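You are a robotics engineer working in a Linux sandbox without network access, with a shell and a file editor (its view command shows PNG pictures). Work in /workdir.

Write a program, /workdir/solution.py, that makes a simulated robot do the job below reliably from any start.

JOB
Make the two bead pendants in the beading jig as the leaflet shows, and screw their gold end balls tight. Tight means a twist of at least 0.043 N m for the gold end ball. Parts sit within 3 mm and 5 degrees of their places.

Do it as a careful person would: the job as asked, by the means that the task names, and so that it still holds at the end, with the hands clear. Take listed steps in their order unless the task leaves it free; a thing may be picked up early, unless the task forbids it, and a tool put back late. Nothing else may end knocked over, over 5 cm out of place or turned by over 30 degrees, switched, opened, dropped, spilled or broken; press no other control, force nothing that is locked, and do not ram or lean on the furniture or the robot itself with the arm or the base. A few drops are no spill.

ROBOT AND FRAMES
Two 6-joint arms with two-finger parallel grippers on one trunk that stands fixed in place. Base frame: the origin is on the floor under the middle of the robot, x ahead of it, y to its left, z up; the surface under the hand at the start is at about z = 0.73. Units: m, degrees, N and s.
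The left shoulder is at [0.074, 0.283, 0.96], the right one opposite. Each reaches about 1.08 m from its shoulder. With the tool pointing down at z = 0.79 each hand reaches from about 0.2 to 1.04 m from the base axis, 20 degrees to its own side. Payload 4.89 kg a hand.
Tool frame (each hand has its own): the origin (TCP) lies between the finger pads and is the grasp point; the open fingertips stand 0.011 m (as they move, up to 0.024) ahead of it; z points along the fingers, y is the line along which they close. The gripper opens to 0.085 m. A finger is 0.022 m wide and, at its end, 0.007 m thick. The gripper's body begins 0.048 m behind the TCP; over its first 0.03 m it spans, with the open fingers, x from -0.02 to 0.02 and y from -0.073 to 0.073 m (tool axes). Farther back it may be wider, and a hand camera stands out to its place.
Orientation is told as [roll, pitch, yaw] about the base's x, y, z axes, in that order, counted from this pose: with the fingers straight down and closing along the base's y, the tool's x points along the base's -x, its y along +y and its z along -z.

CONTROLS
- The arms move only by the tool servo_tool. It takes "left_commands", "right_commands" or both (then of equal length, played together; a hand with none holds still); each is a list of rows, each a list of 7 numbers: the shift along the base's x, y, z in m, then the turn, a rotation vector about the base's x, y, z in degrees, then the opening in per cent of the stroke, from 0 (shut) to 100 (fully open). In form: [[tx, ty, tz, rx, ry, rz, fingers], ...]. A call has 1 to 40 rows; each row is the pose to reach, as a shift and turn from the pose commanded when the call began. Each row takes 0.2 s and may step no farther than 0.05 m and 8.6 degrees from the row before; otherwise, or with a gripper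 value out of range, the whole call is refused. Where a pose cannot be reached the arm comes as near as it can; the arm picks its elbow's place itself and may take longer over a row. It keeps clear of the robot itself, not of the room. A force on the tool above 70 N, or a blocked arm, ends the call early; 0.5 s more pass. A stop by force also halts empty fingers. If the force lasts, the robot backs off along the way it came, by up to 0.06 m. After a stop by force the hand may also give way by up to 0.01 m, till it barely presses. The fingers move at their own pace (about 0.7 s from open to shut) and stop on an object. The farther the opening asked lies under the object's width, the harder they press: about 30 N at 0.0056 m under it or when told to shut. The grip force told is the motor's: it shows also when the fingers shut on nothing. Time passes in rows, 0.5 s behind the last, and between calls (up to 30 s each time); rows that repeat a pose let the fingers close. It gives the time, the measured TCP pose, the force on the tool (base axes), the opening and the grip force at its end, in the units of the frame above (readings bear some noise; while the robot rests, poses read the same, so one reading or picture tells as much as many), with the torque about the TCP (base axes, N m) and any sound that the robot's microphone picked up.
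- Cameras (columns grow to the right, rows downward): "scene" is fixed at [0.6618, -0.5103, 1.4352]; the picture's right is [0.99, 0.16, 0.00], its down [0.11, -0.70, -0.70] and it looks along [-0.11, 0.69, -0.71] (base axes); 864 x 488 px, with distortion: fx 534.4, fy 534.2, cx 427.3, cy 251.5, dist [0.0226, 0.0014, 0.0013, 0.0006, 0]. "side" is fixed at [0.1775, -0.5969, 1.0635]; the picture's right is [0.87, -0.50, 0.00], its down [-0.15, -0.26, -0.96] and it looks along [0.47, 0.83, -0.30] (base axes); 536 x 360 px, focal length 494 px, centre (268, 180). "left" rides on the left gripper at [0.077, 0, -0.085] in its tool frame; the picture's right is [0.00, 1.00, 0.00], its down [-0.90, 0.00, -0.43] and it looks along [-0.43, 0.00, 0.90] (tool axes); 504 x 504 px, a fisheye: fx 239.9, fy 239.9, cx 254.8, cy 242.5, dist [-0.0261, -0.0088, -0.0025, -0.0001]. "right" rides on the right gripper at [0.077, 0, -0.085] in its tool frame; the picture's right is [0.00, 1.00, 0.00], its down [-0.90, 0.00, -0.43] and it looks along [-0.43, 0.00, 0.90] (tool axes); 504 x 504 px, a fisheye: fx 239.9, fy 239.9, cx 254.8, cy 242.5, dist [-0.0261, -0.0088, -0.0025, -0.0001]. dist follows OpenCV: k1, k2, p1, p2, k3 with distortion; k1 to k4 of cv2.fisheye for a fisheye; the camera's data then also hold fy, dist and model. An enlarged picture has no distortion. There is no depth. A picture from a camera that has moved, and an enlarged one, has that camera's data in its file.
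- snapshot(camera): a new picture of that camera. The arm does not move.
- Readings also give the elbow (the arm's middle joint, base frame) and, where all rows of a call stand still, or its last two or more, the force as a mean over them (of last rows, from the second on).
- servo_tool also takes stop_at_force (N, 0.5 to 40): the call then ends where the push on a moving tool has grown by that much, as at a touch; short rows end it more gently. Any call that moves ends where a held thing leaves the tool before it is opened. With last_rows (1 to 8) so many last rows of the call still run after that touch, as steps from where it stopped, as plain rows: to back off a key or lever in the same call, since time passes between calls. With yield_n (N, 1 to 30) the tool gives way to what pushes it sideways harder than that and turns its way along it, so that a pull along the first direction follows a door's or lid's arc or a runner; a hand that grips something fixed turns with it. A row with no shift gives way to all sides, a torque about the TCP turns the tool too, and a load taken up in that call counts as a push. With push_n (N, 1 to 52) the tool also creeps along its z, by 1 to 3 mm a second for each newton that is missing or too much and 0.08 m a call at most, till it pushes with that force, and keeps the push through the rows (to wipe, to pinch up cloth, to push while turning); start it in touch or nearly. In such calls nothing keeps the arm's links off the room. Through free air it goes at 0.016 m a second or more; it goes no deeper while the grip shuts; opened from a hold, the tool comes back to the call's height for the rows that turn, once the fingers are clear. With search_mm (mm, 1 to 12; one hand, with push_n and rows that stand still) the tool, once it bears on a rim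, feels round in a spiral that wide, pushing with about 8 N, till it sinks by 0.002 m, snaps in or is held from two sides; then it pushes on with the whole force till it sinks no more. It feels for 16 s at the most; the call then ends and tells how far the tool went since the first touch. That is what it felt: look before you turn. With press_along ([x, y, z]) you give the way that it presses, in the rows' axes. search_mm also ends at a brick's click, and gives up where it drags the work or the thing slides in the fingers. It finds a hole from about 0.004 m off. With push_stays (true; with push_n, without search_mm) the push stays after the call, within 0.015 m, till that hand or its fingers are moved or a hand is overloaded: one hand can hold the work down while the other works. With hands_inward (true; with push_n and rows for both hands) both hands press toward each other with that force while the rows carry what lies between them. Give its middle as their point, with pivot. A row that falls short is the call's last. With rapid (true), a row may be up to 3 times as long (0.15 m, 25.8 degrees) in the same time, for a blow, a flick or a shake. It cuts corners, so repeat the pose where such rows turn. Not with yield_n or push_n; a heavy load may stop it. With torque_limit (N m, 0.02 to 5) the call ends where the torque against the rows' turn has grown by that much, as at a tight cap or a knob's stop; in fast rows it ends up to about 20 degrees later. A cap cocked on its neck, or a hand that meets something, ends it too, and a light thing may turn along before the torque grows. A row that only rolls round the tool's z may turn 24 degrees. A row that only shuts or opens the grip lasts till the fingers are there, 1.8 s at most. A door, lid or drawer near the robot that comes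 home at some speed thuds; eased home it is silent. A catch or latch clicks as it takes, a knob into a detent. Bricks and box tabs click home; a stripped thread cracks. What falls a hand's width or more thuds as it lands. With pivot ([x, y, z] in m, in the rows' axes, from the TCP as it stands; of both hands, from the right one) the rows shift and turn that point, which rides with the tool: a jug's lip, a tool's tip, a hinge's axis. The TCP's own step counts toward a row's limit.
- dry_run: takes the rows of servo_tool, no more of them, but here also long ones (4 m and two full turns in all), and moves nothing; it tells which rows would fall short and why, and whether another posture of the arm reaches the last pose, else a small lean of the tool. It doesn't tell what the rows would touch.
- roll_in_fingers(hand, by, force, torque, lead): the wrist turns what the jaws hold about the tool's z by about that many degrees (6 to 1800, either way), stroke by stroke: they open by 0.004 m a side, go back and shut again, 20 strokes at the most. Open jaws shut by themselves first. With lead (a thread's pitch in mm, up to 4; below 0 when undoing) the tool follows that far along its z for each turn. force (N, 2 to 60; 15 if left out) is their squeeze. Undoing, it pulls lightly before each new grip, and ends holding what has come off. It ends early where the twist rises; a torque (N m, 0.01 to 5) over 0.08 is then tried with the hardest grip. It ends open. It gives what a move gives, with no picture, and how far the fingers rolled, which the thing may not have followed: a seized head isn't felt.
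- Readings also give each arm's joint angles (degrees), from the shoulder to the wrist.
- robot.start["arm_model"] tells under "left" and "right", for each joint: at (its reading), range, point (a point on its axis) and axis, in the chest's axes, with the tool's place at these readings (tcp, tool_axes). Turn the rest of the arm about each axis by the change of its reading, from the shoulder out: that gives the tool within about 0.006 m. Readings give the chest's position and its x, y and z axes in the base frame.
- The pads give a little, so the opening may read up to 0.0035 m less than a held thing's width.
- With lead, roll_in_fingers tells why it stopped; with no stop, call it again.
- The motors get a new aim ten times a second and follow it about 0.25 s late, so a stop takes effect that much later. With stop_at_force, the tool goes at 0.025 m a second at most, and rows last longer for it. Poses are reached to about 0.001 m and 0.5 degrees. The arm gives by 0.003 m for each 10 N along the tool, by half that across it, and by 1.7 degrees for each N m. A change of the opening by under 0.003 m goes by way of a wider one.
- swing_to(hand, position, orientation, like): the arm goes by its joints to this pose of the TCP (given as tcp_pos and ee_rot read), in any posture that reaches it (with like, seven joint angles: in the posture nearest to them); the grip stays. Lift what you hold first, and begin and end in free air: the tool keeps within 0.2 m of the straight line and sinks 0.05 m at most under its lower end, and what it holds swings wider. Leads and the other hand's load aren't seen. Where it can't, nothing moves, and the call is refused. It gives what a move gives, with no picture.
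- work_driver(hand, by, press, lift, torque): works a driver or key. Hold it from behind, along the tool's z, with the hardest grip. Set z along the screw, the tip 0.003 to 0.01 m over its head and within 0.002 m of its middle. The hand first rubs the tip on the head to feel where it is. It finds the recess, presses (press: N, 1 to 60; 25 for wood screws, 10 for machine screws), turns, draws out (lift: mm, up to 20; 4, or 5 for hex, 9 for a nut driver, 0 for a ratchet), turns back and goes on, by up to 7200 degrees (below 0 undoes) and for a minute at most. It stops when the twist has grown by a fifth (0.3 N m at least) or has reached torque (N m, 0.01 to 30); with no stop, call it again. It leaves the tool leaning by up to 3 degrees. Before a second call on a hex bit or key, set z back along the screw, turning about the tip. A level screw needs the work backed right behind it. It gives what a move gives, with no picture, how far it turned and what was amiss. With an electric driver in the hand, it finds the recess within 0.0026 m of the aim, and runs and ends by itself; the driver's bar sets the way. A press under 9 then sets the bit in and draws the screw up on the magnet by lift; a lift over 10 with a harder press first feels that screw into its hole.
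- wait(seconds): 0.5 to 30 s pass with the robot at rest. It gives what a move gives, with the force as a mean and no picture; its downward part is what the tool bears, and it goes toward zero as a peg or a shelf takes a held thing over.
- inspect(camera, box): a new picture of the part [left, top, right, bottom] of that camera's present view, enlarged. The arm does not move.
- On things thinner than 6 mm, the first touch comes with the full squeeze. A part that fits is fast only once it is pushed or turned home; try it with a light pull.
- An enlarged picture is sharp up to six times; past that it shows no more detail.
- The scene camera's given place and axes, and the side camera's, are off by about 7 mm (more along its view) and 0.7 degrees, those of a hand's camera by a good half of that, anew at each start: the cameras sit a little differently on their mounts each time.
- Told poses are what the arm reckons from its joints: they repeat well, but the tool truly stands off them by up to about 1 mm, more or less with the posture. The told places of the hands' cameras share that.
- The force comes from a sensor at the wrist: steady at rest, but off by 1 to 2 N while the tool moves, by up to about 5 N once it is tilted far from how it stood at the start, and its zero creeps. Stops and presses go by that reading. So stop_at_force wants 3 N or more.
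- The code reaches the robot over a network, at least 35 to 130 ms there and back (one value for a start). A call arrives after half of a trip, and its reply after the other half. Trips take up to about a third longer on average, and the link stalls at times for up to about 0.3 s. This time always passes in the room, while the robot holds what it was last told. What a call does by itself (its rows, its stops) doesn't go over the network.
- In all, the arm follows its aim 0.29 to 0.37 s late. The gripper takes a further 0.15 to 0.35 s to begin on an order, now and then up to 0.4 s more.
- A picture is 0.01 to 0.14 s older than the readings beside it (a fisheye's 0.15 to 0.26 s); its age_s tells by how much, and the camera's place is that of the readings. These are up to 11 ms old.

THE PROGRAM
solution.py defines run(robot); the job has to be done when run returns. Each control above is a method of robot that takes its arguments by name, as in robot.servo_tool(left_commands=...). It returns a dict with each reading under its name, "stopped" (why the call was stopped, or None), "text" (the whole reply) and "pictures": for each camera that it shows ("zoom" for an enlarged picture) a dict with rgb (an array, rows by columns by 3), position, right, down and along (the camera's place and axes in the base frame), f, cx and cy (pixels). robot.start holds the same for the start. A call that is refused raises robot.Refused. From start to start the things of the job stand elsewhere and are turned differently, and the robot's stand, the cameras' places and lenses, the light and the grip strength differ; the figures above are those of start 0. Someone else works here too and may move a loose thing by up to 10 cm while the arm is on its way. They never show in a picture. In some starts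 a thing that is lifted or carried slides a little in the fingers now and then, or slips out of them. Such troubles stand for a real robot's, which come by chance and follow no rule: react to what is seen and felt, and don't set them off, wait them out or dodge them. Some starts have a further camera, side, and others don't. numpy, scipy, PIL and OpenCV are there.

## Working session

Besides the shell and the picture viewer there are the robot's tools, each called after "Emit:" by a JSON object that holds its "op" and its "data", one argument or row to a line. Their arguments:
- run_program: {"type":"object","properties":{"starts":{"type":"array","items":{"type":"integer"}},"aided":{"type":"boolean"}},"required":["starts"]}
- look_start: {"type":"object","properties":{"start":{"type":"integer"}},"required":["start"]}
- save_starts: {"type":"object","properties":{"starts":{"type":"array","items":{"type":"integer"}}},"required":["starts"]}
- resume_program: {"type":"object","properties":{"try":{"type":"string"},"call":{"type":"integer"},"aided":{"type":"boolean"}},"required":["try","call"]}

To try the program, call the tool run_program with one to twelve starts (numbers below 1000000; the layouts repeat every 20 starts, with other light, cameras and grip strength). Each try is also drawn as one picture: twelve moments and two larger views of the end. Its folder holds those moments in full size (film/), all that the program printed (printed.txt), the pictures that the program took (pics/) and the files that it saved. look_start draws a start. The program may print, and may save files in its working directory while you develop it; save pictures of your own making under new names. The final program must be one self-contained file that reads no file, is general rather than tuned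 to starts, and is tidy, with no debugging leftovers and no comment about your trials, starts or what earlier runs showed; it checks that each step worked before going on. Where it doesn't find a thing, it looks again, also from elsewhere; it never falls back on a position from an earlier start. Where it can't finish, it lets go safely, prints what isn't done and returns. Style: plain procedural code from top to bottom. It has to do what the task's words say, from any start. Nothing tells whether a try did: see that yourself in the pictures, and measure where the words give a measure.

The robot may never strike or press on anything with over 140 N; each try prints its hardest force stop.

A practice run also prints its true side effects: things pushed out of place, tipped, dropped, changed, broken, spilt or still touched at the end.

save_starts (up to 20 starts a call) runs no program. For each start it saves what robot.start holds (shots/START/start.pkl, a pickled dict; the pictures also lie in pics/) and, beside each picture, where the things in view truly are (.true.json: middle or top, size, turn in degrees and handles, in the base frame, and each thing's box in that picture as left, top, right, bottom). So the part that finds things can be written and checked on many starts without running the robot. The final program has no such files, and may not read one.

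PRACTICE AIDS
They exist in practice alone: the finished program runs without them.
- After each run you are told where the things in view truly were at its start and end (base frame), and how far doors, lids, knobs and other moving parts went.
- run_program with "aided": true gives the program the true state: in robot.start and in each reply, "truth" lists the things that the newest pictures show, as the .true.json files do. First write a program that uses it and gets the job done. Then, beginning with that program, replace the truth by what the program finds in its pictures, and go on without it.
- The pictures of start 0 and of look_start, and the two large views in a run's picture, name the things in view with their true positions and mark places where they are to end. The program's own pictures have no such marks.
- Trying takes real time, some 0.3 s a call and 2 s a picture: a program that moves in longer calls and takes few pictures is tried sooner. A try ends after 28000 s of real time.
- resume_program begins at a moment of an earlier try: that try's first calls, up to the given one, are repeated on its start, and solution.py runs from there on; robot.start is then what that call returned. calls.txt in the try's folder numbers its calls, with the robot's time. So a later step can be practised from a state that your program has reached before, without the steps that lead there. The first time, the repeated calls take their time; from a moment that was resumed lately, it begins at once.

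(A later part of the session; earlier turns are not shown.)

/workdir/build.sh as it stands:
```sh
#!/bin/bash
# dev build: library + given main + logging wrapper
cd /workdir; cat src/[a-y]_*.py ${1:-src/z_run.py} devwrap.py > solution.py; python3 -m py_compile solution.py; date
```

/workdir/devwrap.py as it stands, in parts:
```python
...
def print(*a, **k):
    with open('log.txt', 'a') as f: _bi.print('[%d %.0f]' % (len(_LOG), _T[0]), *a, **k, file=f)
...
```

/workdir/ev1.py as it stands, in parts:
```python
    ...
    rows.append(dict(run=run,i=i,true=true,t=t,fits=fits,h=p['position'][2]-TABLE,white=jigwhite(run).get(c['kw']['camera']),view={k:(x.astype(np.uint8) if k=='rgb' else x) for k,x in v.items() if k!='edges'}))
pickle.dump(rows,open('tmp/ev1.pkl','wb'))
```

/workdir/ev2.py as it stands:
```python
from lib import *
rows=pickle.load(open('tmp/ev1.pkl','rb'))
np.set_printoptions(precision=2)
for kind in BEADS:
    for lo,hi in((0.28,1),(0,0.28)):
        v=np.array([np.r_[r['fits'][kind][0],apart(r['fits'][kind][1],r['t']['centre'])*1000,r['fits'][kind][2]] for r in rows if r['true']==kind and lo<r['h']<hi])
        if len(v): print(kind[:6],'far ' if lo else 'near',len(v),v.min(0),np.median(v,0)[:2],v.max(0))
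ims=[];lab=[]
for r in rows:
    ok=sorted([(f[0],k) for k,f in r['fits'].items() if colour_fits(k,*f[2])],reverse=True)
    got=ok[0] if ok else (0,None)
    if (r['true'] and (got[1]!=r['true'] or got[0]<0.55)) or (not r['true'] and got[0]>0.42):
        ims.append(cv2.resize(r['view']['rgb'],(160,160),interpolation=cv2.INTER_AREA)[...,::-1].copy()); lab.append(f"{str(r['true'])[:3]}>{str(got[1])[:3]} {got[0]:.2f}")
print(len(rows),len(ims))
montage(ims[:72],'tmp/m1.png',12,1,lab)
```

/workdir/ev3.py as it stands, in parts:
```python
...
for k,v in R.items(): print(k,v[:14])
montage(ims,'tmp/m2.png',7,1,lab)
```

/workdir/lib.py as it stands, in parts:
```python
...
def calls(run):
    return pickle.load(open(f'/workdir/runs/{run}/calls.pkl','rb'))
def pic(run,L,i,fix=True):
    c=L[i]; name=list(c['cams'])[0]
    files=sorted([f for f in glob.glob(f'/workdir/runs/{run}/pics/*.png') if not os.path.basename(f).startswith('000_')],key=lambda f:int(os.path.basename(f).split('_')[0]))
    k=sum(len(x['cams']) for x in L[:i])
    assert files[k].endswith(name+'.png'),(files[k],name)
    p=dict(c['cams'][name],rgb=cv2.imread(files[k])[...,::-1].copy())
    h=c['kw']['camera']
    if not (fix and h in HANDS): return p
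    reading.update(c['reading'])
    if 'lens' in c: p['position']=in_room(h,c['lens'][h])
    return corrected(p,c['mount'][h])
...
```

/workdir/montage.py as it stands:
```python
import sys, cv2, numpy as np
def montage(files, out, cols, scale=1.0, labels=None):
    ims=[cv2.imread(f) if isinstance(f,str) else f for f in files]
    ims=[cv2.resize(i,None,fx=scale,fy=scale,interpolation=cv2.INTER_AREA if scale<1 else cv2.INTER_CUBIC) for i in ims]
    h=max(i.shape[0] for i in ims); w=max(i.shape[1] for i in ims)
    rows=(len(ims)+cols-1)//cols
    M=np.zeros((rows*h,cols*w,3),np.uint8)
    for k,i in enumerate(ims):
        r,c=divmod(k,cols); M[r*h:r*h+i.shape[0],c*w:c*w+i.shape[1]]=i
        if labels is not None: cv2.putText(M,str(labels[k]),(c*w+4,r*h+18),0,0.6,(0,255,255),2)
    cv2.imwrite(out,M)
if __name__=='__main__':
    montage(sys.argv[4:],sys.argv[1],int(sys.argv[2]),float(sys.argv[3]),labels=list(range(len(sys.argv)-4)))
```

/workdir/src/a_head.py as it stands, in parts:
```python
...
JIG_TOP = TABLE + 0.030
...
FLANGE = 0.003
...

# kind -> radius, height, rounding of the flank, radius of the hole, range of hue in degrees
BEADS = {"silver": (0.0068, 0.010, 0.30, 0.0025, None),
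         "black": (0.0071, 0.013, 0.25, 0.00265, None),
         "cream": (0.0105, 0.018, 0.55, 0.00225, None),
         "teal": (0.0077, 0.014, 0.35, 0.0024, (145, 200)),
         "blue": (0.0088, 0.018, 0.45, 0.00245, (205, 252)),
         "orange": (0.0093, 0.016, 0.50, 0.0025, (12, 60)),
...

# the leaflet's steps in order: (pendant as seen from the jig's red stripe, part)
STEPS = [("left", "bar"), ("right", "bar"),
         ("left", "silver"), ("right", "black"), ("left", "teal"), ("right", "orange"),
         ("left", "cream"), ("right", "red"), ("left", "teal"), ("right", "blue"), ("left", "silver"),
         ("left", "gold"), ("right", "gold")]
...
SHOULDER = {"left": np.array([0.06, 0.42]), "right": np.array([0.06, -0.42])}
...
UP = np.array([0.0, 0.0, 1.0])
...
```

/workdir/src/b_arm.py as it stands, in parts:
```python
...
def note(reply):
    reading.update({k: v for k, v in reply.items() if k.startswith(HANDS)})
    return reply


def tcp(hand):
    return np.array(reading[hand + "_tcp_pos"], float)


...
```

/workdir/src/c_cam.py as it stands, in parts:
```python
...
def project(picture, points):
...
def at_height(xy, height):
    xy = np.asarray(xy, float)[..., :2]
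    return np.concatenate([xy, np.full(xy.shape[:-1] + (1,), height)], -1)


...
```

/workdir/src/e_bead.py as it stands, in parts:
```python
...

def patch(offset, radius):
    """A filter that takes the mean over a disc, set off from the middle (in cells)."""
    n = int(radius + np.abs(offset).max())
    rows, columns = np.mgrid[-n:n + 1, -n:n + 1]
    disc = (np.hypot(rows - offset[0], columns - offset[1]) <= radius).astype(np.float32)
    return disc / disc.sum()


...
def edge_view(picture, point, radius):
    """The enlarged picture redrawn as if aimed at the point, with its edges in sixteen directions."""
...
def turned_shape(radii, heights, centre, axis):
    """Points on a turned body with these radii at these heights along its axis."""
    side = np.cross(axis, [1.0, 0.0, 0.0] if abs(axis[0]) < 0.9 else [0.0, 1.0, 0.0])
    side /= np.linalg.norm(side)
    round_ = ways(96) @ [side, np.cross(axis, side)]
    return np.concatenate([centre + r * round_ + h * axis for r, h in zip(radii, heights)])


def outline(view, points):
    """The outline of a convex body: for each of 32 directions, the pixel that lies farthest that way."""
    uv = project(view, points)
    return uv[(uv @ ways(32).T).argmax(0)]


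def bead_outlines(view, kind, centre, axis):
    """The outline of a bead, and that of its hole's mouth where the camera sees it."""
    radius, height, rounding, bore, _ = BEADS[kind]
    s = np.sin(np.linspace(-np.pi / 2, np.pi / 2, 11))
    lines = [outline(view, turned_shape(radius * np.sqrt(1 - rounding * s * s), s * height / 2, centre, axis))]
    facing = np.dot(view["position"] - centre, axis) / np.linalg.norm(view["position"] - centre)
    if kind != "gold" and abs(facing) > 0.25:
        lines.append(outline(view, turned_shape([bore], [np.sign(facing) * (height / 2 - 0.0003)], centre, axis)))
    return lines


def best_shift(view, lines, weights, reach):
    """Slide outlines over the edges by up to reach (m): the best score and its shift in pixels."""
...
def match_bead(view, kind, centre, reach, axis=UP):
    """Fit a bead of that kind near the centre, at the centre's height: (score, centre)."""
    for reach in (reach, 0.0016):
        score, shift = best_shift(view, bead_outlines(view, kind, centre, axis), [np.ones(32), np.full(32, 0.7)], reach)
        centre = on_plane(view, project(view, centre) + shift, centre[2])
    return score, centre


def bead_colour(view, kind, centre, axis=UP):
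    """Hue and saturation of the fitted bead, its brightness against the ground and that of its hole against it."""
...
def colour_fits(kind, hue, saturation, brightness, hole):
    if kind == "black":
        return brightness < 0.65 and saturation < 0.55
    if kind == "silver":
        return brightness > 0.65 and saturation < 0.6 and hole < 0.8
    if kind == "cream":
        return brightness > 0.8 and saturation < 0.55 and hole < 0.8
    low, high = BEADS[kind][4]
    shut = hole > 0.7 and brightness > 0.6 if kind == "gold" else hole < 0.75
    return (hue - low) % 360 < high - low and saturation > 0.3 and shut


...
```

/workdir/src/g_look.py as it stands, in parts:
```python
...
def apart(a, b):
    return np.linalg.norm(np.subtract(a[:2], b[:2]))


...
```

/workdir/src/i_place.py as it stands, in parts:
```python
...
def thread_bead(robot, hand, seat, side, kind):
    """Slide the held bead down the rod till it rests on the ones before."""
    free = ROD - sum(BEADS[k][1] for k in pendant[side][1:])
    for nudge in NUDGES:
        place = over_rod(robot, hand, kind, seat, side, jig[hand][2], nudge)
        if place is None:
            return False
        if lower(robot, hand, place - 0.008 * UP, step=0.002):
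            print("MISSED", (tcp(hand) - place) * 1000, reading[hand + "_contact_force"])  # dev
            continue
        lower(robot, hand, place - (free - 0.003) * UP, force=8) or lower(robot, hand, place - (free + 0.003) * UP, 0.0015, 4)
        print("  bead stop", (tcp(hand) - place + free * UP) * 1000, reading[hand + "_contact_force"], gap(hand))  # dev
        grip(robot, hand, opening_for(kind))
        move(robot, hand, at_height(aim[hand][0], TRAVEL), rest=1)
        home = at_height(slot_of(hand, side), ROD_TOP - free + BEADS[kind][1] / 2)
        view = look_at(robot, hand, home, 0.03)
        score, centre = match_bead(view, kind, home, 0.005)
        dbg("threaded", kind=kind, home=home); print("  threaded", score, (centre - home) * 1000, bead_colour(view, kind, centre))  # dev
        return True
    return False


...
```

View /workdir/tmp/m1.png

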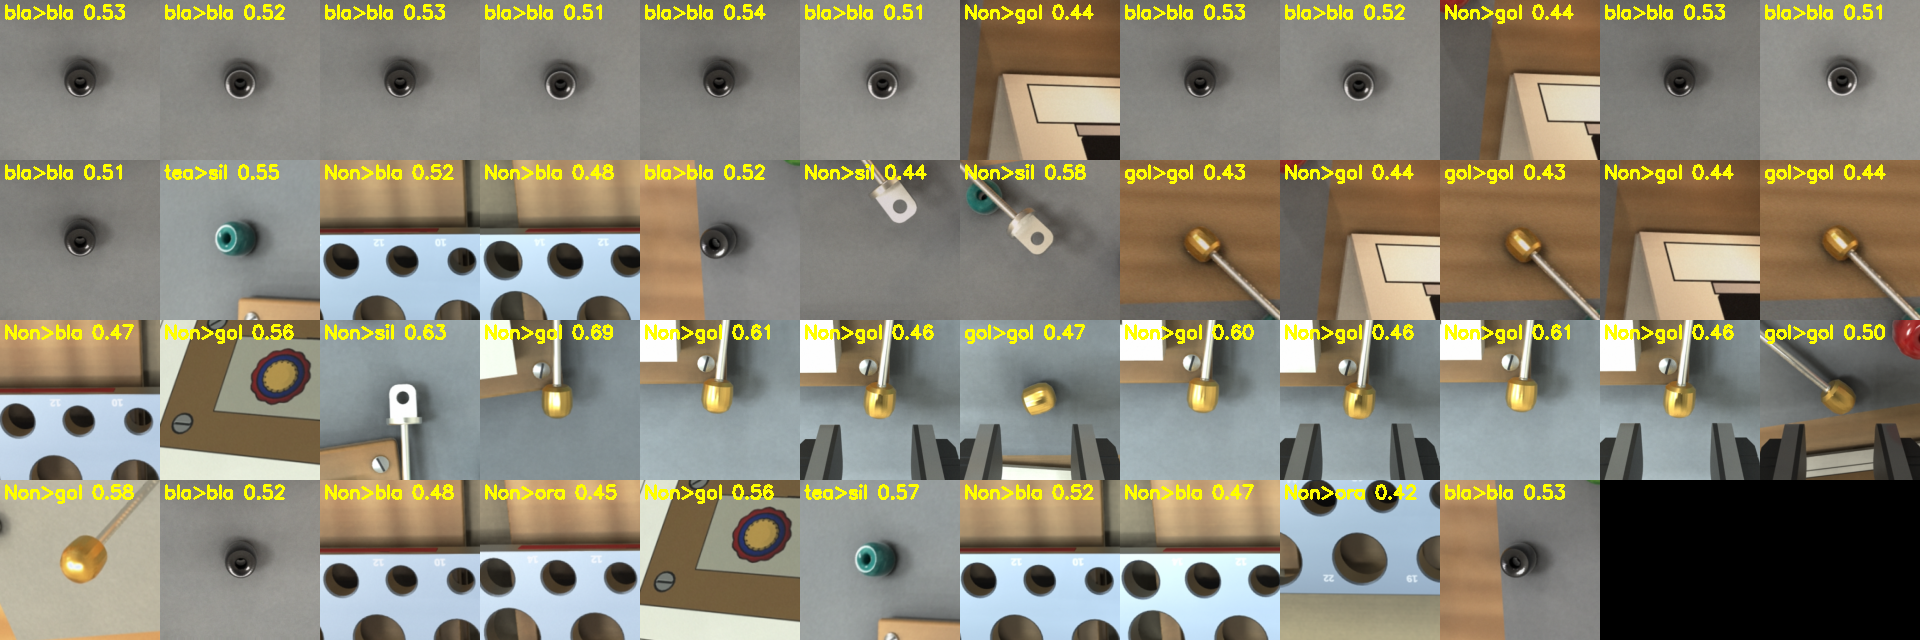

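```bash
cd /workdir && cat > fit2.py <<'EOF'
from lib import *
rows=pickle.load(open('tmp/ev1.pkl','rb'))
rng=np.random.default_rng(0)
def reedge(v):
    point=v['position']+v['along']*v['f']*v['pixel']
    return edge_view(dict(v,rgb=v['rgb']),point,v['cx']*v['pixel']+1e-6)
for kind in BEADS:
    R=[r for r in rows if r['true']==kind and not r['run'].startswith('013')]
    R=[R[i] for i in rng.permutation(len(R))[:16]]
    V=[(reedge(r['view']),r['fits'][kind][1]) for r in R]
    base=BEADS[kind]
    def sc(par,w):
        BEADS[kind]=tuple(par)+(base[4],)
        out=[]
        for v,c in V:
            L=bead_outlines(v,kind,c,UP)
            out.append(best_shift(v,L,w,0.002)[0])
        return np.array(out)
    par=list(base[:4]); w=[np.ones(32),np.zeros(32)]
    s0=sc(par,w)
    for it in range(2):
        for j,vals in ((0,np.arange(-6,7)*1e-4),(2,np.arange(-4,5)*0.05)):
            par[j]=max([par[j]+d for d in vals if j==0 or 0<=par[j]+d<0.95],key=lambda x:sc(par[:j]+[x]+par[j+1:],w).mean())
    s1=sc(par,w)
    w=[np.ones(32),np.full(32,0.7)]
    prof=[(round(b*1e3,1),round(float(sc(par[:3]+[b],w).mean()),2)) for b in np.arange(0.0018,0.0062,0.0003)] if kind!='gold' else ''
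    print(kind,base[:4],np.round(par,5),'outline %.2f/%.2f -> %.2f/%.2f'%(s0.mean(),s0.min(),s1.mean(),s1.min()),[(float(a),b) for a,b in prof])
    BEADS[kind]=base
ims=[]
for kind in ('black','teal'):
  R=[r for r in rows if r['true']==kind]; R.sort(key=lambda r:r['fits'][kind][0])
  for r in R[::max(1,len(R)//6)][:6]:
    v=r['view']; c=r['fits'][kind][1]; u=project(v,c); h=int(0.013/v['pixel'])
    b=cv2.getRectSubPix(v['rgb'],(2*h,2*h),tuple(u)); k=260/(2*h); b=cv2.resize(np.uint8(255*(b/255)**0.7)[...,::-1],(260,260),interpolation=cv2.INTER_CUBIC)
    for ln in bead_outlines(v,kind,c,UP):
        for q in ln: cv2.circle(b,tuple(np.round((q-u+h)*k).astype(int)),1,(0,255,255),-1)
    ims.append(b)
montage(ims,'tmp/m2.png',6,1,['']*len(ims))
EOF
time python3 fit2.py
```

```text
silver (0.0068, 0.01, 0.3, 0.0025) [0.0068 0.01   0.3    0.0025] outline 0.79/0.59 -> 0.79/0.59 [(1.8, 0.57), (2.1, 0.72), (2.4, 0.84), (2.7, 0.82), (3.0, 0.67), (3.3, 0.54), (3.6, 0.5), (3.9, 0.52), (4.2, 0.56), (4.5, 0.56), (4.8, 0.55), (5.1, 0.56), (5.4, 0.62), (5.7, 0.74), (6.0, 0.8)]
black (0.0071, 0.013, 0.25, 0.00265) [0.0071 0.013  0.5    0.0027] outline 0.62/0.42 -> 0.67/0.36 [(1.8, 0.49), (2.1, 0.49), (2.4, 0.53), (2.7, 0.58), (3.0, 0.55), (3.3, 0.52), (3.6, 0.54), (3.9, 0.54), (4.2, 0.53), (4.5, 0.49), (4.8, 0.48), (5.1, 0.52), (5.4, 0.54), (5.7, 0.55), (6.0, 0.54)]
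cream (0.0105, 0.018, 0.55, 0.00225) [0.0105 0.018  0.55   0.0022] outline 0.94/0.86 -> 0.94/0.86 [(1.8, 0.8), (2.1, 0.92), (2.4, 0.93), (2.7, 0.84), (3.0, 0.7), (3.3, 0.6), (3.6, 0.57), (3.9, 0.56), (4.2, 0.56), (4.5, 0.57), (4.8, 0.58), (5.1, 0.58), (5.4, 0.58), (5.7, 0.58), (6.0, 0.59)]
teal (0.0077, 0.014, 0.35, 0.0024) [0.0076 0.014  0.35   0.0024] outline 0.79/0.62 -> 0.79/0.62 [(1.8, 0.62), (2.1, 0.72), (2.4, 0.8), (2.7, 0.76), (3.0, 0.65), (3.3, 0.55), (3.6, 0.51), (3.9, 0.5), (4.2, 0.49), (4.5, 0.5), (4.8, 0.5), (5.1, 0.53), (5.4, 0.59), (5.7, 0.66), (6.0, 0.69)]
blue (0.0088, 0.018, 0.45, 0.00245) [0.0087 0.018  0.45   0.0024] outline 0.84/0.68 -> 0.84/0.74 [(1.8, 0.64), (2.1, 0.76), (2.4, 0.85), (2.7, 0.81), (3.0, 0.68), (3.3, 0.57), (3.6, 0.52), (3.9, 0.53), (4.2, 0.57), (4.5, 0.6), (4.8, 0.59), (5.1, 0.57), (5.4, 0.56), (5.7, 0.56), (6.0, 0.6)]
orange (0.0093, 0.016, 0.5, 0.0025) [0.0093 0.016  0.5    0.0025] outline 0.92/0.81 -> 0.92/0.81 [(1.8, 0.66), (2.1, 0.78), (2.4, 0.89), (2.7, 0.88), (3.0, 0.74), (3.3, 0.63), (3.6, 0.59), (3.9, 0.61), (4.2, 0.66), (4.5, 0.7), (4.8, 0.68), (5.1, 0.65), (5.4, 0.62), (5.7, 0.6), (6.0, 0.62)]
red (0.0111, 0.019, 0.48, 0.0025) [0.0111 0.019  0.48   0.0025] outline 0.84/0.77 -> 0.84/0.77 [(1.8, 0.59), (2.1, 0.73), (2.4, 0.86), (2.7, 0.84), (3.0, 0.68), (3.3, 0.55), (3.6, 0.51), (3.9, 0.52), (4.2, 0.55), (4.5, 0.61), (4.8, 0.66), (5.1, 0.67), (5.4, 0.63), (5.7, 0.58), (6.0, 0.54)]
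gold (0.0067, 0.014, 0.4, 0.002) [0.0067 0.014  0.4    0.002 ] outline 0.94/0.91 -> 0.94/0.91 []
green (0.0092, 0.016, 0.62, 0.002) [0.0091 0.016  0.82   0.002 ] outline 0.94/0.90 -> 0.95/0.91 [(1.8, 0.68), (2.1, 0.71), (2.4, 0.76), (2.7, 0.77), (3.0, 0.74), (3.3, 0.72), (3.6, 0.67), (3.9, 0.61), (4.2, 0.57), (4.5, 0.59), (4.8, 0.69), (5.1, 0.77), (5.4, 0.77), (5.7, 0.68), (6.0, 0.61)]
purple (0.0077, 0.014, 0.27, 0.0024) [0.0076 0.014  0.27   0.0024] outline 0.73/0.70 -> 0.74/0.71 [(1.8, 0.53), (2.1, 0.68), (2.4, 0.74), (2.7, 0.69), (3.0, 0.63), (3.3, 0.56), (3.6, 0.49), (3.9, 0.46), (4.2, 0.44), (4.5, 0.46), (4.8, 0.52), (5.1, 0.57), (5.4, 0.59), (5.7, 0.59), (6.0, 0.63)]
real	0m14.116s
user	0m14.662s
sys	0m0.390s
```

View /workdir/tmp/m2.png

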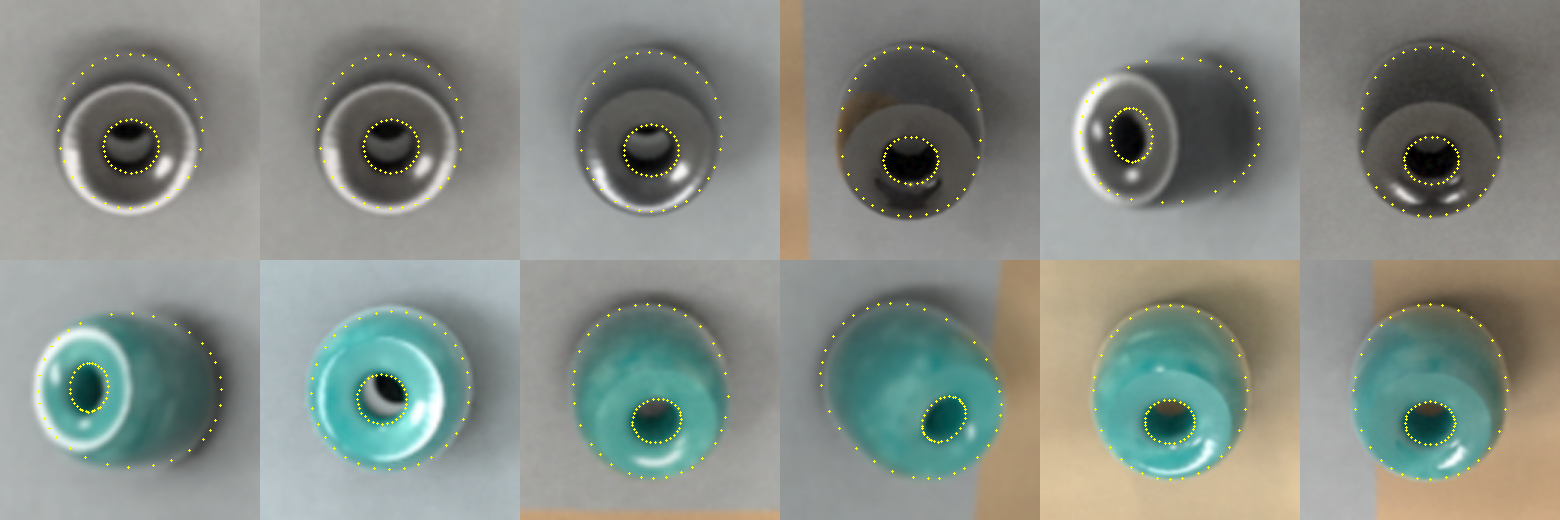

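```bash
cd /workdir && python3 - <<'EOF'
def sub(f,a,b):
    s=open(f).read(); assert s.count(a)==1,(f,a,s.count(a)); open(f,'w').write(s.replace(a,b))
sub('src/e_bead.py','''    """The outline of a bead, and that of its hole's mouth where the camera sees it."""''','''    """The outline of a bead; then its hole's mouth and the rim of that end, where the camera sees them."""''')
sub('src/e_bead.py','''        lines.append(outline(view, turned_shape([bore], [np.sign(facing) * (height / 2 - 0.0003)], centre, axis)))
''','''        end = [np.sign(facing) * (height / 2 - 0.0003)]
        lines += [outline(view, turned_shape([r], end, centre, axis)) for r in (bore, RIM[kind])]
''')
sub('src/e_bead.py','[np.ones(32), np.full(32, 0.7)]','[np.ones(32), np.full(32, 0.8), np.full(32, 0.5)]')
s=open('src/e_bead.py').read()
s=s.replace("def patch(","RIM = {k: v[0] * np.sqrt(1 - v[2]) for k, v in BEADS.items()}\n\n\ndef patch(",1)
open('src/e_bead.py','w').write(s)
EOF
cat > fit3.py <<'EOF'
from lib import *
rows=pickle.load(open('tmp/ev1.pkl','rb'))
rng=np.random.default_rng(0)
def reedge(v):
    point=v['position']+v['along']*v['f']*v['pixel']
    return edge_view(dict(v,rgb=v['rgb']),point,v['cx']*v['pixel']+1e-6)
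for kind in BEADS:
    if kind=='gold': continue
    R=[r for r in rows if r['true']==kind and not r['run'].startswith('013')]
    R=[R[i] for i in rng.permutation(len(R))[:20]]
    V=[(reedge(r['view']),r['fits'][kind][1]) for r in R]
    r0=RIM[kind]; out=[]
    for d in np.arange(-8,9,2)*1e-4:
        RIM[kind]=r0+d
        S=[]
        for v,c in V:
            L=bead_outlines(v,kind,c,UP)
            s,sh=best_shift(v,L,[np.ones(32),np.full(32,.8),np.zeros(32)],0.002)
            S.append(best_shift(v,[L[2]+sh],[np.ones(32)],v['pixel']*1.01)[0])
        out.append(round(float(np.mean(S)),2))
    print(kind,round(r0*1000,2),out)
EOF
python3 fit3.py
```

```text
silver 5.69 [0.21, 0.24, 0.34, 0.51, 0.7, 0.84, 0.84, 0.68, 0.45]
black 6.15 [0.26, 0.27, 0.33, 0.43, 0.55, 0.68, 0.69, 0.61, 0.52]
cream 7.04 [0.1, 0.1, 0.11, 0.11, 0.13, 0.15, 0.17, 0.21, 0.25]
teal 6.21 [0.33, 0.45, 0.55, 0.58, 0.57, 0.53, 0.51, 0.5, 0.47]
blue 6.53 [0.21, 0.23, 0.26, 0.32, 0.38, 0.42, 0.44, 0.46, 0.48]
orange 6.58 [0.18, 0.22, 0.25, 0.29, 0.33, 0.36, 0.38, 0.4, 0.42]
red 8.0 [0.19, 0.19, 0.2, 0.2, 0.22, 0.25, 0.29, 0.33, 0.36]
green 5.67 [0.48, 0.48, 0.41, 0.33, 0.26, 0.19, 0.16, 0.15, 0.13]
purple 6.58 [0.56, 0.56, 0.56, 0.58, 0.56, 0.52, 0.54, 0.58, 0.58]
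```

```bash
cd /workdir && python3 - <<'EOF'
def sub(f,a,b):
    s=open(f).read(); assert s.count(a)==1,(f,a,s.count(a)); open(f,'w').write(s.replace(a,b))
s=open('src/a_head.py').read()
i=s.index('# kind -> radius'); j=s.index("# the leaflet's steps")
s=s[:i]+'''# kind -> radius, height, rounding of the flank, radii of the circles on its ends (hole, rim), range of hue in degrees
BEADS = {"silver": (0.0068, 0.010, 0.30, (0.0025, 0.0060), None),
         "black": (0.0071, 0.013, 0.25, (0.00265, 0.00645), None),
         "cream": (0.0105, 0.018, 0.55, (0.00225,), None),
         "teal": (0.0076, 0.014, 0.35, (0.0024, 0.0060), (140, 205)),
         "blue": (0.0087, 0.018, 0.45, (0.00245,), (205, 250)),
         "orange": (0.0093, 0.016, 0.50, (0.0025,), (12, 50)),
         "red": (0.0111, 0.019, 0.48, (0.0025,), (-20, 14)),
         "gold": (0.0067, 0.014, 0.40, (), (24, 58)),
         "green": (0.0091, 0.016, 0.80, (0.0026,), (75, 140)),
         "purple": (0.0076, 0.014, 0.27, (0.0024,), (250, 320))}

'''+s[j:]
open('src/a_head.py','w').write(s)
sub('src/e_bead.py',"RIM = {k: v[0] * np.sqrt(1 - v[2]) for k, v in BEADS.items()}\n\n\n","")
sub('src/e_bead.py','''    """The outline of a bead; then its hole's mouth and the rim of that end, where the camera sees them."""
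    radius, height, rounding, bore, _ = BEADS[kind]''','''    """The outline of a bead, then the circles on the end that the camera sees."""
    radius, height, rounding, circles, _ = BEADS[kind]''')
sub('src/e_bead.py','''if kind != "gold" and abs(facing) > 0.25:''','''if abs(facing) > 0.25:''')
sub('src/e_bead.py','for r in (bore, RIM[kind])]','for r in circles]')
sub('src/e_bead.py','np.full(32, 0.8), np.full(32, 0.5)]','np.full(32, 0.8), np.full(32, 0.6)]')
sub('src/e_bead.py','''    if kind == "black":
        return brightness < 0.65 and saturation < 0.55
    if kind == "silver":
        return brightness > 0.65 and saturation < 0.6 and hole < 0.8
    if kind == "cream":
        return brightness > 0.8 and saturation < 0.55 and hole < 0.8
''','''    pale = saturation < (0.5 if 15 < hue < 75 else 0.28)         # warm light tints what has no colour
    if kind == "black":
        return brightness < 0.65 and pale
    if kind in ("silver", "cream"):
        return brightness > 0.65 and pale and hole < 0.8
''')
EOF
time python3 ev1.py '012*' '014*' >/dev/null; python3 ev2.py
```

```text
silver far  23 [ 0.68  0.12 32.22  0.05  1.08  0.24] [0.78 0.75] [ 0.86  1.98 70.42  0.23  1.69  0.53]
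silver near 84 [ 0.78  0.09 34.8   0.02  1.08  0.12] [0.85 0.8 ] [ 0.91  1.79 73.03  0.24  1.81  0.5 ]
black far  21 [ 0.54  0.28 22.06  0.03  0.36  0.13] [0.59 0.69] [ 0.68  1.83 86.78  0.21  0.47  0.71]
black near 20 [ 0.51  0.24 28.58  0.04  0.35  0.06] [0.66 0.65] [ 0.75  1.48 97.89  0.28  0.46  0.84]
cream far  12 [ 0.88  0.25 39.3   0.    1.25  0.31] [0.95 0.88] [ 0.97  1.73 62.63  0.28  1.89  0.48]
cream near 12 [ 0.85  0.09 38.63  0.    1.37  0.27] [0.92 0.66] [ 0.96  1.75 59.83  0.34  1.94  0.4 ]
teal far  22 [  0.58   0.11 162.79   0.47   0.63   0.3 ] [0.73 0.71] [  0.83   4.38 177.45   0.6    1.04   0.49]
teal near 23 [  0.61   0.13 161.08   0.47   0.67   0.26] [0.71 0.66] [  0.8    1.59 176.83   0.59   1.05   0.44]
blue far  11 [  0.72   0.12 228.12   0.53   0.69   0.26] [0.85 0.86] [  0.94   1.66 230.33   0.63   1.22   0.55]
blue near 8 [  0.86   0.29 228.14   0.52   0.88   0.24] [0.89 0.58] [  0.94   1.27 229.97   0.65   1.2    0.37]
orange far  12 [ 0.84  0.21 22.13  0.72  1.23  0.31] [0.92 1.  ] [ 0.95  1.76 31.03  0.83  1.9   0.46]
orange near 14 [ 0.88  0.46 21.19  0.71  1.05  0.27] [0.92 0.89] [ 0.97  1.63 32.05  0.83  1.93  0.38]
red far  11 [0.78 0.02 1.24 0.69 1.07 0.04] [0.86 0.72] [0.9  1.39 3.27 0.76 1.69 0.33]
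red near 24 [0.82 0.06 1.04 0.6  0.86 0.24] [0.89 0.63] [0.93 1.1  5.68 0.73 1.47 0.34]
gold far  25 [ 0.76  0.43 35.18  0.57  0.87  0.98] [0.93 0.96] [ 0.97  3.92 43.28  0.67  1.5   2.3 ]
gold near 12 [ 0.92  0.37 35.83  0.58  0.95  1.  ] [0.95 0.91] [ 0.97  2.07 42.08  0.67  1.69  1.65]
green far  11 [  0.73   0.14 102.46   0.54   1.1    0.37] [0.75 0.71] [  0.81   1.32 113.24   0.59   1.16   0.45]
purple far  11 [  0.72   0.25 266.6    0.5    0.98   0.35] [0.76 0.69] [  0.79   2.03 284.54   0.56   1.09   0.4 ]
892 30
real	1m33.095s
user	1m33.419s
sys	0m1.482s
```

View /workdir/tmp/m1.png

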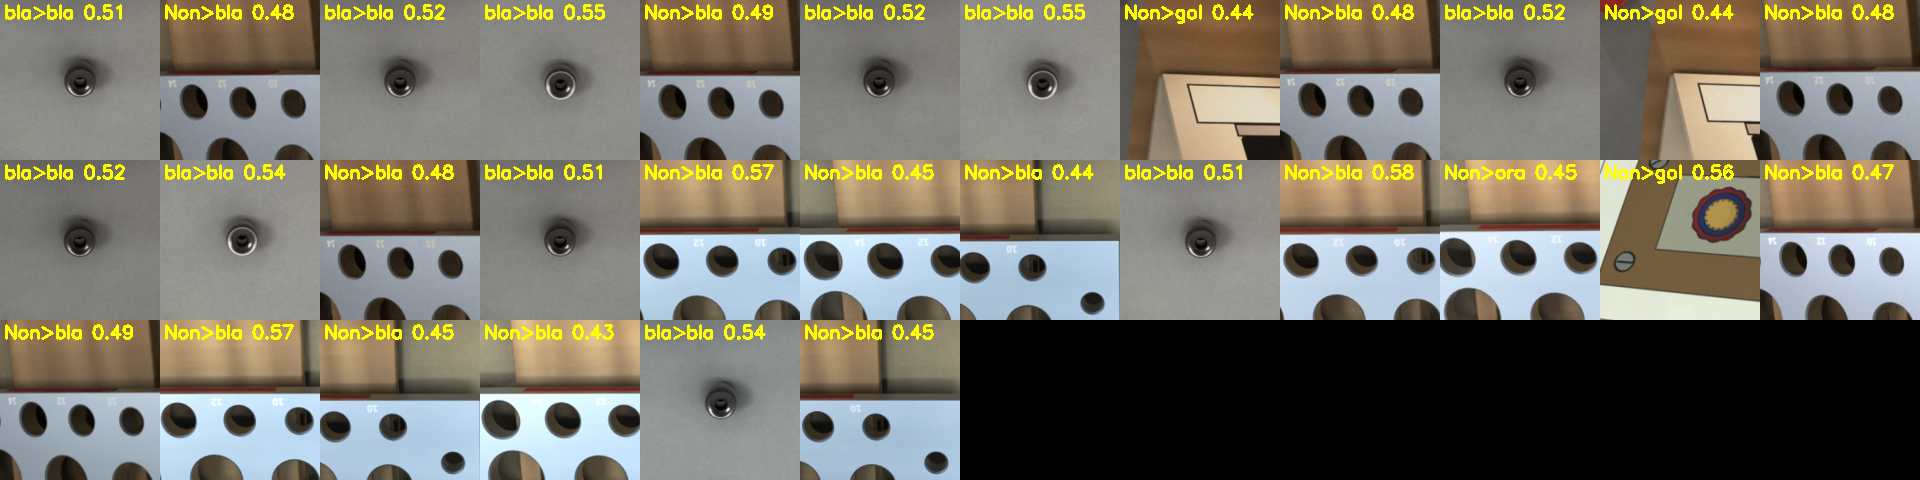

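```bash
cd /workdir && cat > fit3.py <<'EOF'
from lib import *
rows=pickle.load(open('tmp/ev1.pkl','rb'))
def reedge(v):
    point=v['position']+v['along']*v['f']*v['pixel']
    return edge_view(dict(v,rgb=v['rgb']),point,v['cx']*v['pixel']+1e-6)
out={}
for r in rows:
    for kind,(s,c,col) in r['fits'].items():
        if kind!='gold' and s>0.38 and colour_fits(kind,*col) and (r['true'] in (kind,None)):
            v=reedge(r['view']); L=bead_outlines(v,kind,c,UP)
            out.setdefault((kind,r['true']==kind),[]).append([s]+[best_shift(v,[l],[np.ones(32)],v['pixel']*1.01)[0] for l in L]+[col[3]])
np.set_printoptions(precision=2)
for k in sorted(out): a=np.array(out[k]); print(k,len(a),a.min(0),np.median(a,0),a.max(0))
EOF
python3 fit3.py
```

```text
('black', False) 24 [0.38 0.29 0.   0.37 0.32] [0.45 0.49 0.17 0.77 0.83] [0.58 0.78 0.52 0.99 1.44]
('black', True) 41 [0.51 0.3  0.44 0.45 0.06] [0.59 0.59 0.73 0.61 0.57] [0.75 0.94 0.94 0.92 0.84]
('blue', True) 19 [0.72 0.65 0.71 0.24] [0.87 0.84 0.97 0.29] [0.94 0.96 1.   0.55]
('cream', False) 5 [0.38 0.3  0.2  0.25] [0.38 0.5  0.45 0.26] [0.45 0.54 0.47 0.76]
('cream', True) 24 [0.85 0.89 0.82 0.27] [0.94 0.97 0.99 0.35] [0.97 0.99 1.   0.48]
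('green', True) 11 [0.73 0.91 0.46 0.37] [0.75 0.95 0.53 0.4 ] [0.81 0.99 0.7  0.45]
('orange', False) 11 [0.39 0.31 0.24 0.27] [0.42 0.47 0.47 0.38] [0.46 0.63 0.62 0.74]
('orange', True) 26 [0.84 0.81 0.69 0.27] [0.92 0.94 0.97 0.34] [0.97 1.   1.   0.46]
('purple', True) 11 [0.72 0.71 0.79 0.35] [0.76 0.76 0.82 0.38] [0.79 0.78 0.86 0.4 ]
('red', True) 35 [0.78 0.7  0.79 0.04] [0.89 0.84 0.97 0.28] [0.93 0.89 0.99 0.34]
('silver', True) 107 [0.68 0.5  0.87 0.66 0.12] [0.85 0.81 0.98 0.87 0.42] [0.91 0.89 1.   0.98 0.53]
('teal', True) 45 [0.58 0.32 0.65 0.5  0.26] [0.72 0.74 0.89 0.64 0.36] [0.83 0.97 0.98 0.74 0.49]
```

```bash
cd /workdir && cat > ev4.py <<'EOF'
# is the part in place? positives and negatives from the pictures after each step
from lib import *
import sys
P={};N={};ims=[];lab=[]
for pat in sys.argv[1:]:
  for d in sorted(glob.glob('/workdir/runs/'+pat)):
    run=os.path.basename(d)
    if not os.path.exists(d+'/calls.pkl'): continue
    L=calls(run); n=0
    for i,c in enumerate(L):
        for t,k in c.get('dbg',[]):
            if t not in('set','threaded'): continue
            side,kind=STEPS[n]; n+=1
            p=pic(run,L,i); h=c['kw']['camera']
            stack=[k2 for s,k2 in STEPS[2:n] if s==side]
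            xy=k['home'][:2] if 'home' in k else tcp(h)[:2]
            z=JIG_TOP+FLANGE+sum(BEADS[b][1] for b in stack)
            nxt=[k2 for s,k2 in STEPS[max(n,2):] if s==side][0]
            for D,kk,zz in ((P,kind,None if kind=='bar' else z-BEADS[kind][1]/2),(N,nxt,z+BEADS[nxt][1]/2+0.001*(nxt=='gold'))):
                if zz is None: continue
                home=at_height(xy,zz); v=edge_view(p,home,0.03)
                s,cc=match_bead(v,kk,home,0.003); col=bead_colour(v,kk,cc)
                D.setdefault((kk,len(stack)-(D is P)),[]).append([s,apart(cc,home)*1000,*col])
                if len(D[(kk,len(stack)-(D is P))])==1:
                    b=v['rgb'].astype(np.uint8)[...,::-1].copy()
                    for ln in bead_outlines(v,kk,cc,UP):
                        for u in ln: cv2.circle(b,tuple(np.round(u).astype(int)),1,(0,255,0),-1)
                    ims.append(cv2.resize(b,(240,240))); lab.append(('+' if D is P else '-')+kk)
np.set_printoptions(precision=2)
for k in sorted(set(P)|set(N)):
    for D,n in((P,'+'),(N,'-')):
        if k in D: a=np.array(D[k]); print(n,k,len(a),a.min(0),a.max(0))
montage(ims,'tmp/m2.png',7,1,lab)
EOF
python3 ev4.py '014*' '012*'
```

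```text
+ ('black', 0) 7 [ 0.45  0.22 30.84  0.04  0.26  0.38] [  0.52   0.64 130.67   0.19   0.29   0.54]
- ('black', 0) 11 [ 0.17  1.07 36.78  0.    1.01  0.47] [  0.3    3.85 135.25   0.15   1.17   0.8 ]
+ ('blue', 3) 4 [  0.57   0.22 227.73   0.45   0.58   1.43] [  0.66   0.75 230.65   0.6    0.88   1.82]
- ('blue', 3) 5 [0.24 0.7  2.93 0.44 0.92 1.  ] [0.32 3.2  6.63 0.66 0.99 1.38]
+ ('cream', 2) 6 [ 0.41  0.2  38.01  0.2   1.18  0.83] [ 0.55  0.74 55.29  0.35  1.35  0.93]
- ('cream', 2) 7 [ 0.17  0.68 59.91  0.14  0.68  1.06] [  0.21   4.79 154.19   0.38   0.82   1.35]
- ('gold', 4) 4 [ 0.17  0.46 34.89  0.01  0.89  1.  ] [  0.18   1.51 264.94   0.11   1.     1.13]
- ('gold', 5) 3 [ 0.19  1.45 43.03  0.03  1.01  0.99] [  0.21   1.6  191.88   0.14   1.03   1.  ]
+ ('orange', 1) 7 [ 0.54  0.29 21.18  0.74  1.01  0.85] [ 0.7   1.03 26.64  0.8   1.16  1.07]
- ('orange', 1) 7 [ 0.21  3.26 27.86  0.07  0.49  0.64] [ 0.32  6.1  85.66  0.42  1.04  1.61]
+ ('red', 2) 5 [0.55 0.46 1.46 0.65 0.86 0.78] [0.61 0.89 4.38 0.69 1.01 0.93]
- ('red', 2) 7 [ 0.14  3.64 26.24  0.67  1.09  0.95] [ 0.23  5.4  30.67  0.74  1.18  1.08]
+ ('silver', 0) 8 [ 0.42  0.43 36.71  0.1   0.86  0.54] [ 0.46  1.15 70.65  0.26  0.93  0.78]
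- ('silver', 0) 11 [ 0.23  1.72 36.36  0.06  0.79  0.65] [ 0.3   3.71 98.67  0.18  1.07  1.01]
+ ('silver', 4) 3 [ 0.59  0.2  36.63  0.12  1.08  1.01] [ 0.68  0.69 58.16  0.28  1.13  1.18]
- ('silver', 4) 4 [ 0.19  0.78 72.14  0.01  0.6   0.96] [  0.54   4.73 174.53   0.52   1.     1.73]
+ ('teal', 1) 7 [  0.43   0.29 162.11   0.46   0.54   0.8 ] [  0.49   0.88 175.3    0.54   0.64   0.96]
- ('teal', 1) 8 [ 0.17  2.39 37.43  0.1   0.88  0.7 ] [ 0.25  5.15 70.5   0.27  1.1   0.92]
+ ('teal', 3) 4 [  0.53   0.46 162.07   0.44   0.58   0.88] [  0.57   0.67 174.58   0.52   0.69   0.96]
- ('teal', 3) 6 [ 0.14  2.67 31.49  0.13  1.    0.94] [ 0.21  5.2  50.32  0.31  1.13  1.37]
```

View /workdir/tmp/m2.png

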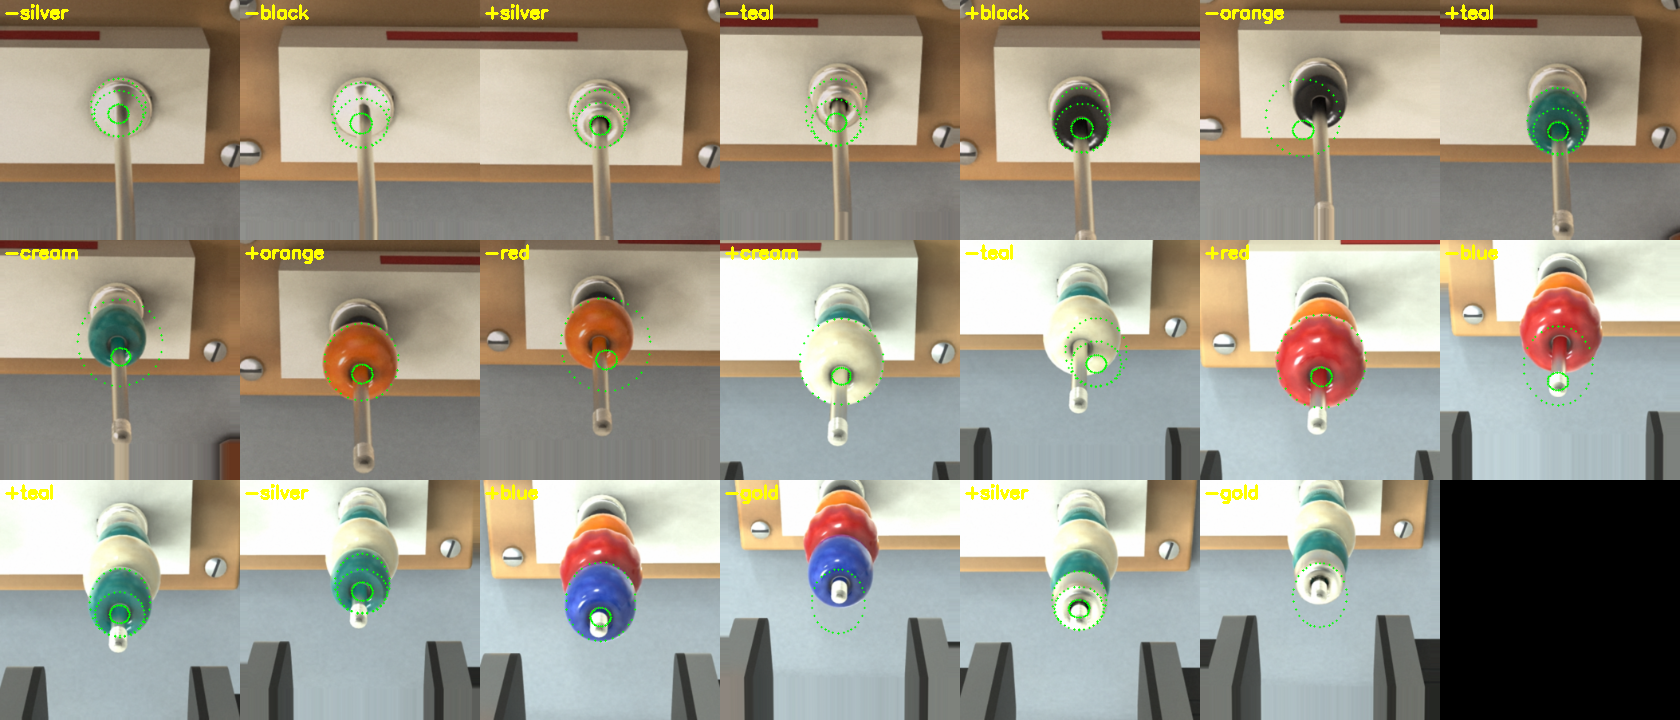

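```bash
cd /workdir && cat > tmp/z_reach.py <<'EOF'


def run(robot):
    note(robot.start)
    for hand, targets in (("right", [(0.738, 0.132), (0.638, 0.232), (0.85, -0.2)]), ("left", [(0.785, -0.174), (0.5, -0.3), (0.85, 0.3)])):
        for t in targets:
            d = np.subtract(t, SHOULDER[hand]); d /= np.linalg.norm(d)
            for z in (0.756, 0.881, 0.96, 1.0):
                R = np.arange(0.80, 0.99, 0.01)
                rows = [[*(at_height(SHOULDER[hand] + r * d, z) - tcp(hand)), 0, 0, 0, 100] for r in R]
                r = robot.dry_run(**{hand + "_commands": np.array(rows).tolist()})
                print(hand, t, z, r["text"][:260].replace("\n", " | "))
EOF
./build.sh tmp/z_reach.py
```

```text
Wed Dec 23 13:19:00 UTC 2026
```

Emit:
{"op": "run_program", "data": {
  "starts": [22],
  "aided": true
}}

```text
start 22: the program ran to its end; ended at 2 s after 24 calls; force stops 0; side effects: none; picture: runs/015_start22/film.png
truly, at the start (base frame, m): pendant bar middle [0.776, 0.302, 0.783], turned -82.0 degrees; silver spacer bead middle [0.489, -0.085, 0.735], turned -52.0 degrees; teal barrel bead middle [0.72, 0.38, 0.737], turned 96.0 degrees; cream round bead middle [0.636, -0.044, 0.739], turned 50.0 degrees; teal barrel bead middle [0.633, 0.347, 0.737], turned 31.0 degrees; silver spacer bead middle [0.576, 0.014, 0.735], turned -19.0 degrees; pendant bar middle [0.783, 0.255, 0.783], turned -82.0 degrees; black drum bead middle [0.651, 0.247, 0.736], turned 138.0 degrees; orange round bead middle [0.821, 0.139, 0.738], turned -120.0 degrees; red melon bead middle [0.704, 0.267, 0.739], turned -91.0 degrees; blue barrel bead middle [0.752, -0.021, 0.739], turned -138.0 degrees; gold end ball middle [0.806, 0.058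, 0.737], turned -77.0 degrees; gold end ball middle [0.632, 0.107, 0.737], turned -93.0 degrees; green round bead middle [0.713, -0.099, 0.738], turned -90.0 degrees; copper sheet middle [0.668, -0.283, 0.747], turned -90.0 degrees; plate rest middle [0.718, -0.283, 0.738], turned -90.0 degrees
truly, at the end (base frame, m): pendant bar middle [0.776, 0.302, 0.783], turned -82.0 degrees; silver spacer bead middle [0.489, -0.085, 0.735], turned -52.0 degrees; teal barrel bead middle [0.72, 0.38, 0.737], turned 96.0 degrees; cream round bead middle [0.636, -0.044, 0.739], turned 50.0 degrees; teal barrel bead middle [0.633, 0.347, 0.737], turned 31.0 degrees; silver spacer bead middle [0.576, 0.014, 0.735], turned -19.0 degrees; pendant bar middle [0.783, 0.255, 0.783], turned -82.0 degrees; black drum bead middle [0.651, 0.247, 0.736], turned 138.0 degrees; orange round bead middle [0.821, 0.139, 0.738], turned -120.0 degrees; red melon bead middle [0.704, 0.267, 0.739], turned -91.0 degrees; blue barrel bead middle [0.752, -0.021, 0.739], turned -138.0 degrees; gold end ball middle [0.806, 0.058, 0.737], turned -77.0 degrees; gold end ball middle [0.632, 0.107, 0.737], turned -93.0 degrees; green round bead middle [0.713, -0.099, 0.738], turned -90.0 degrees; copper sheet middle [0.668, -0.283, 0.747], turned -90.0 degrees; plate rest middle [0.718, -0.283, 0.738], turned -90.0 degrees
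```

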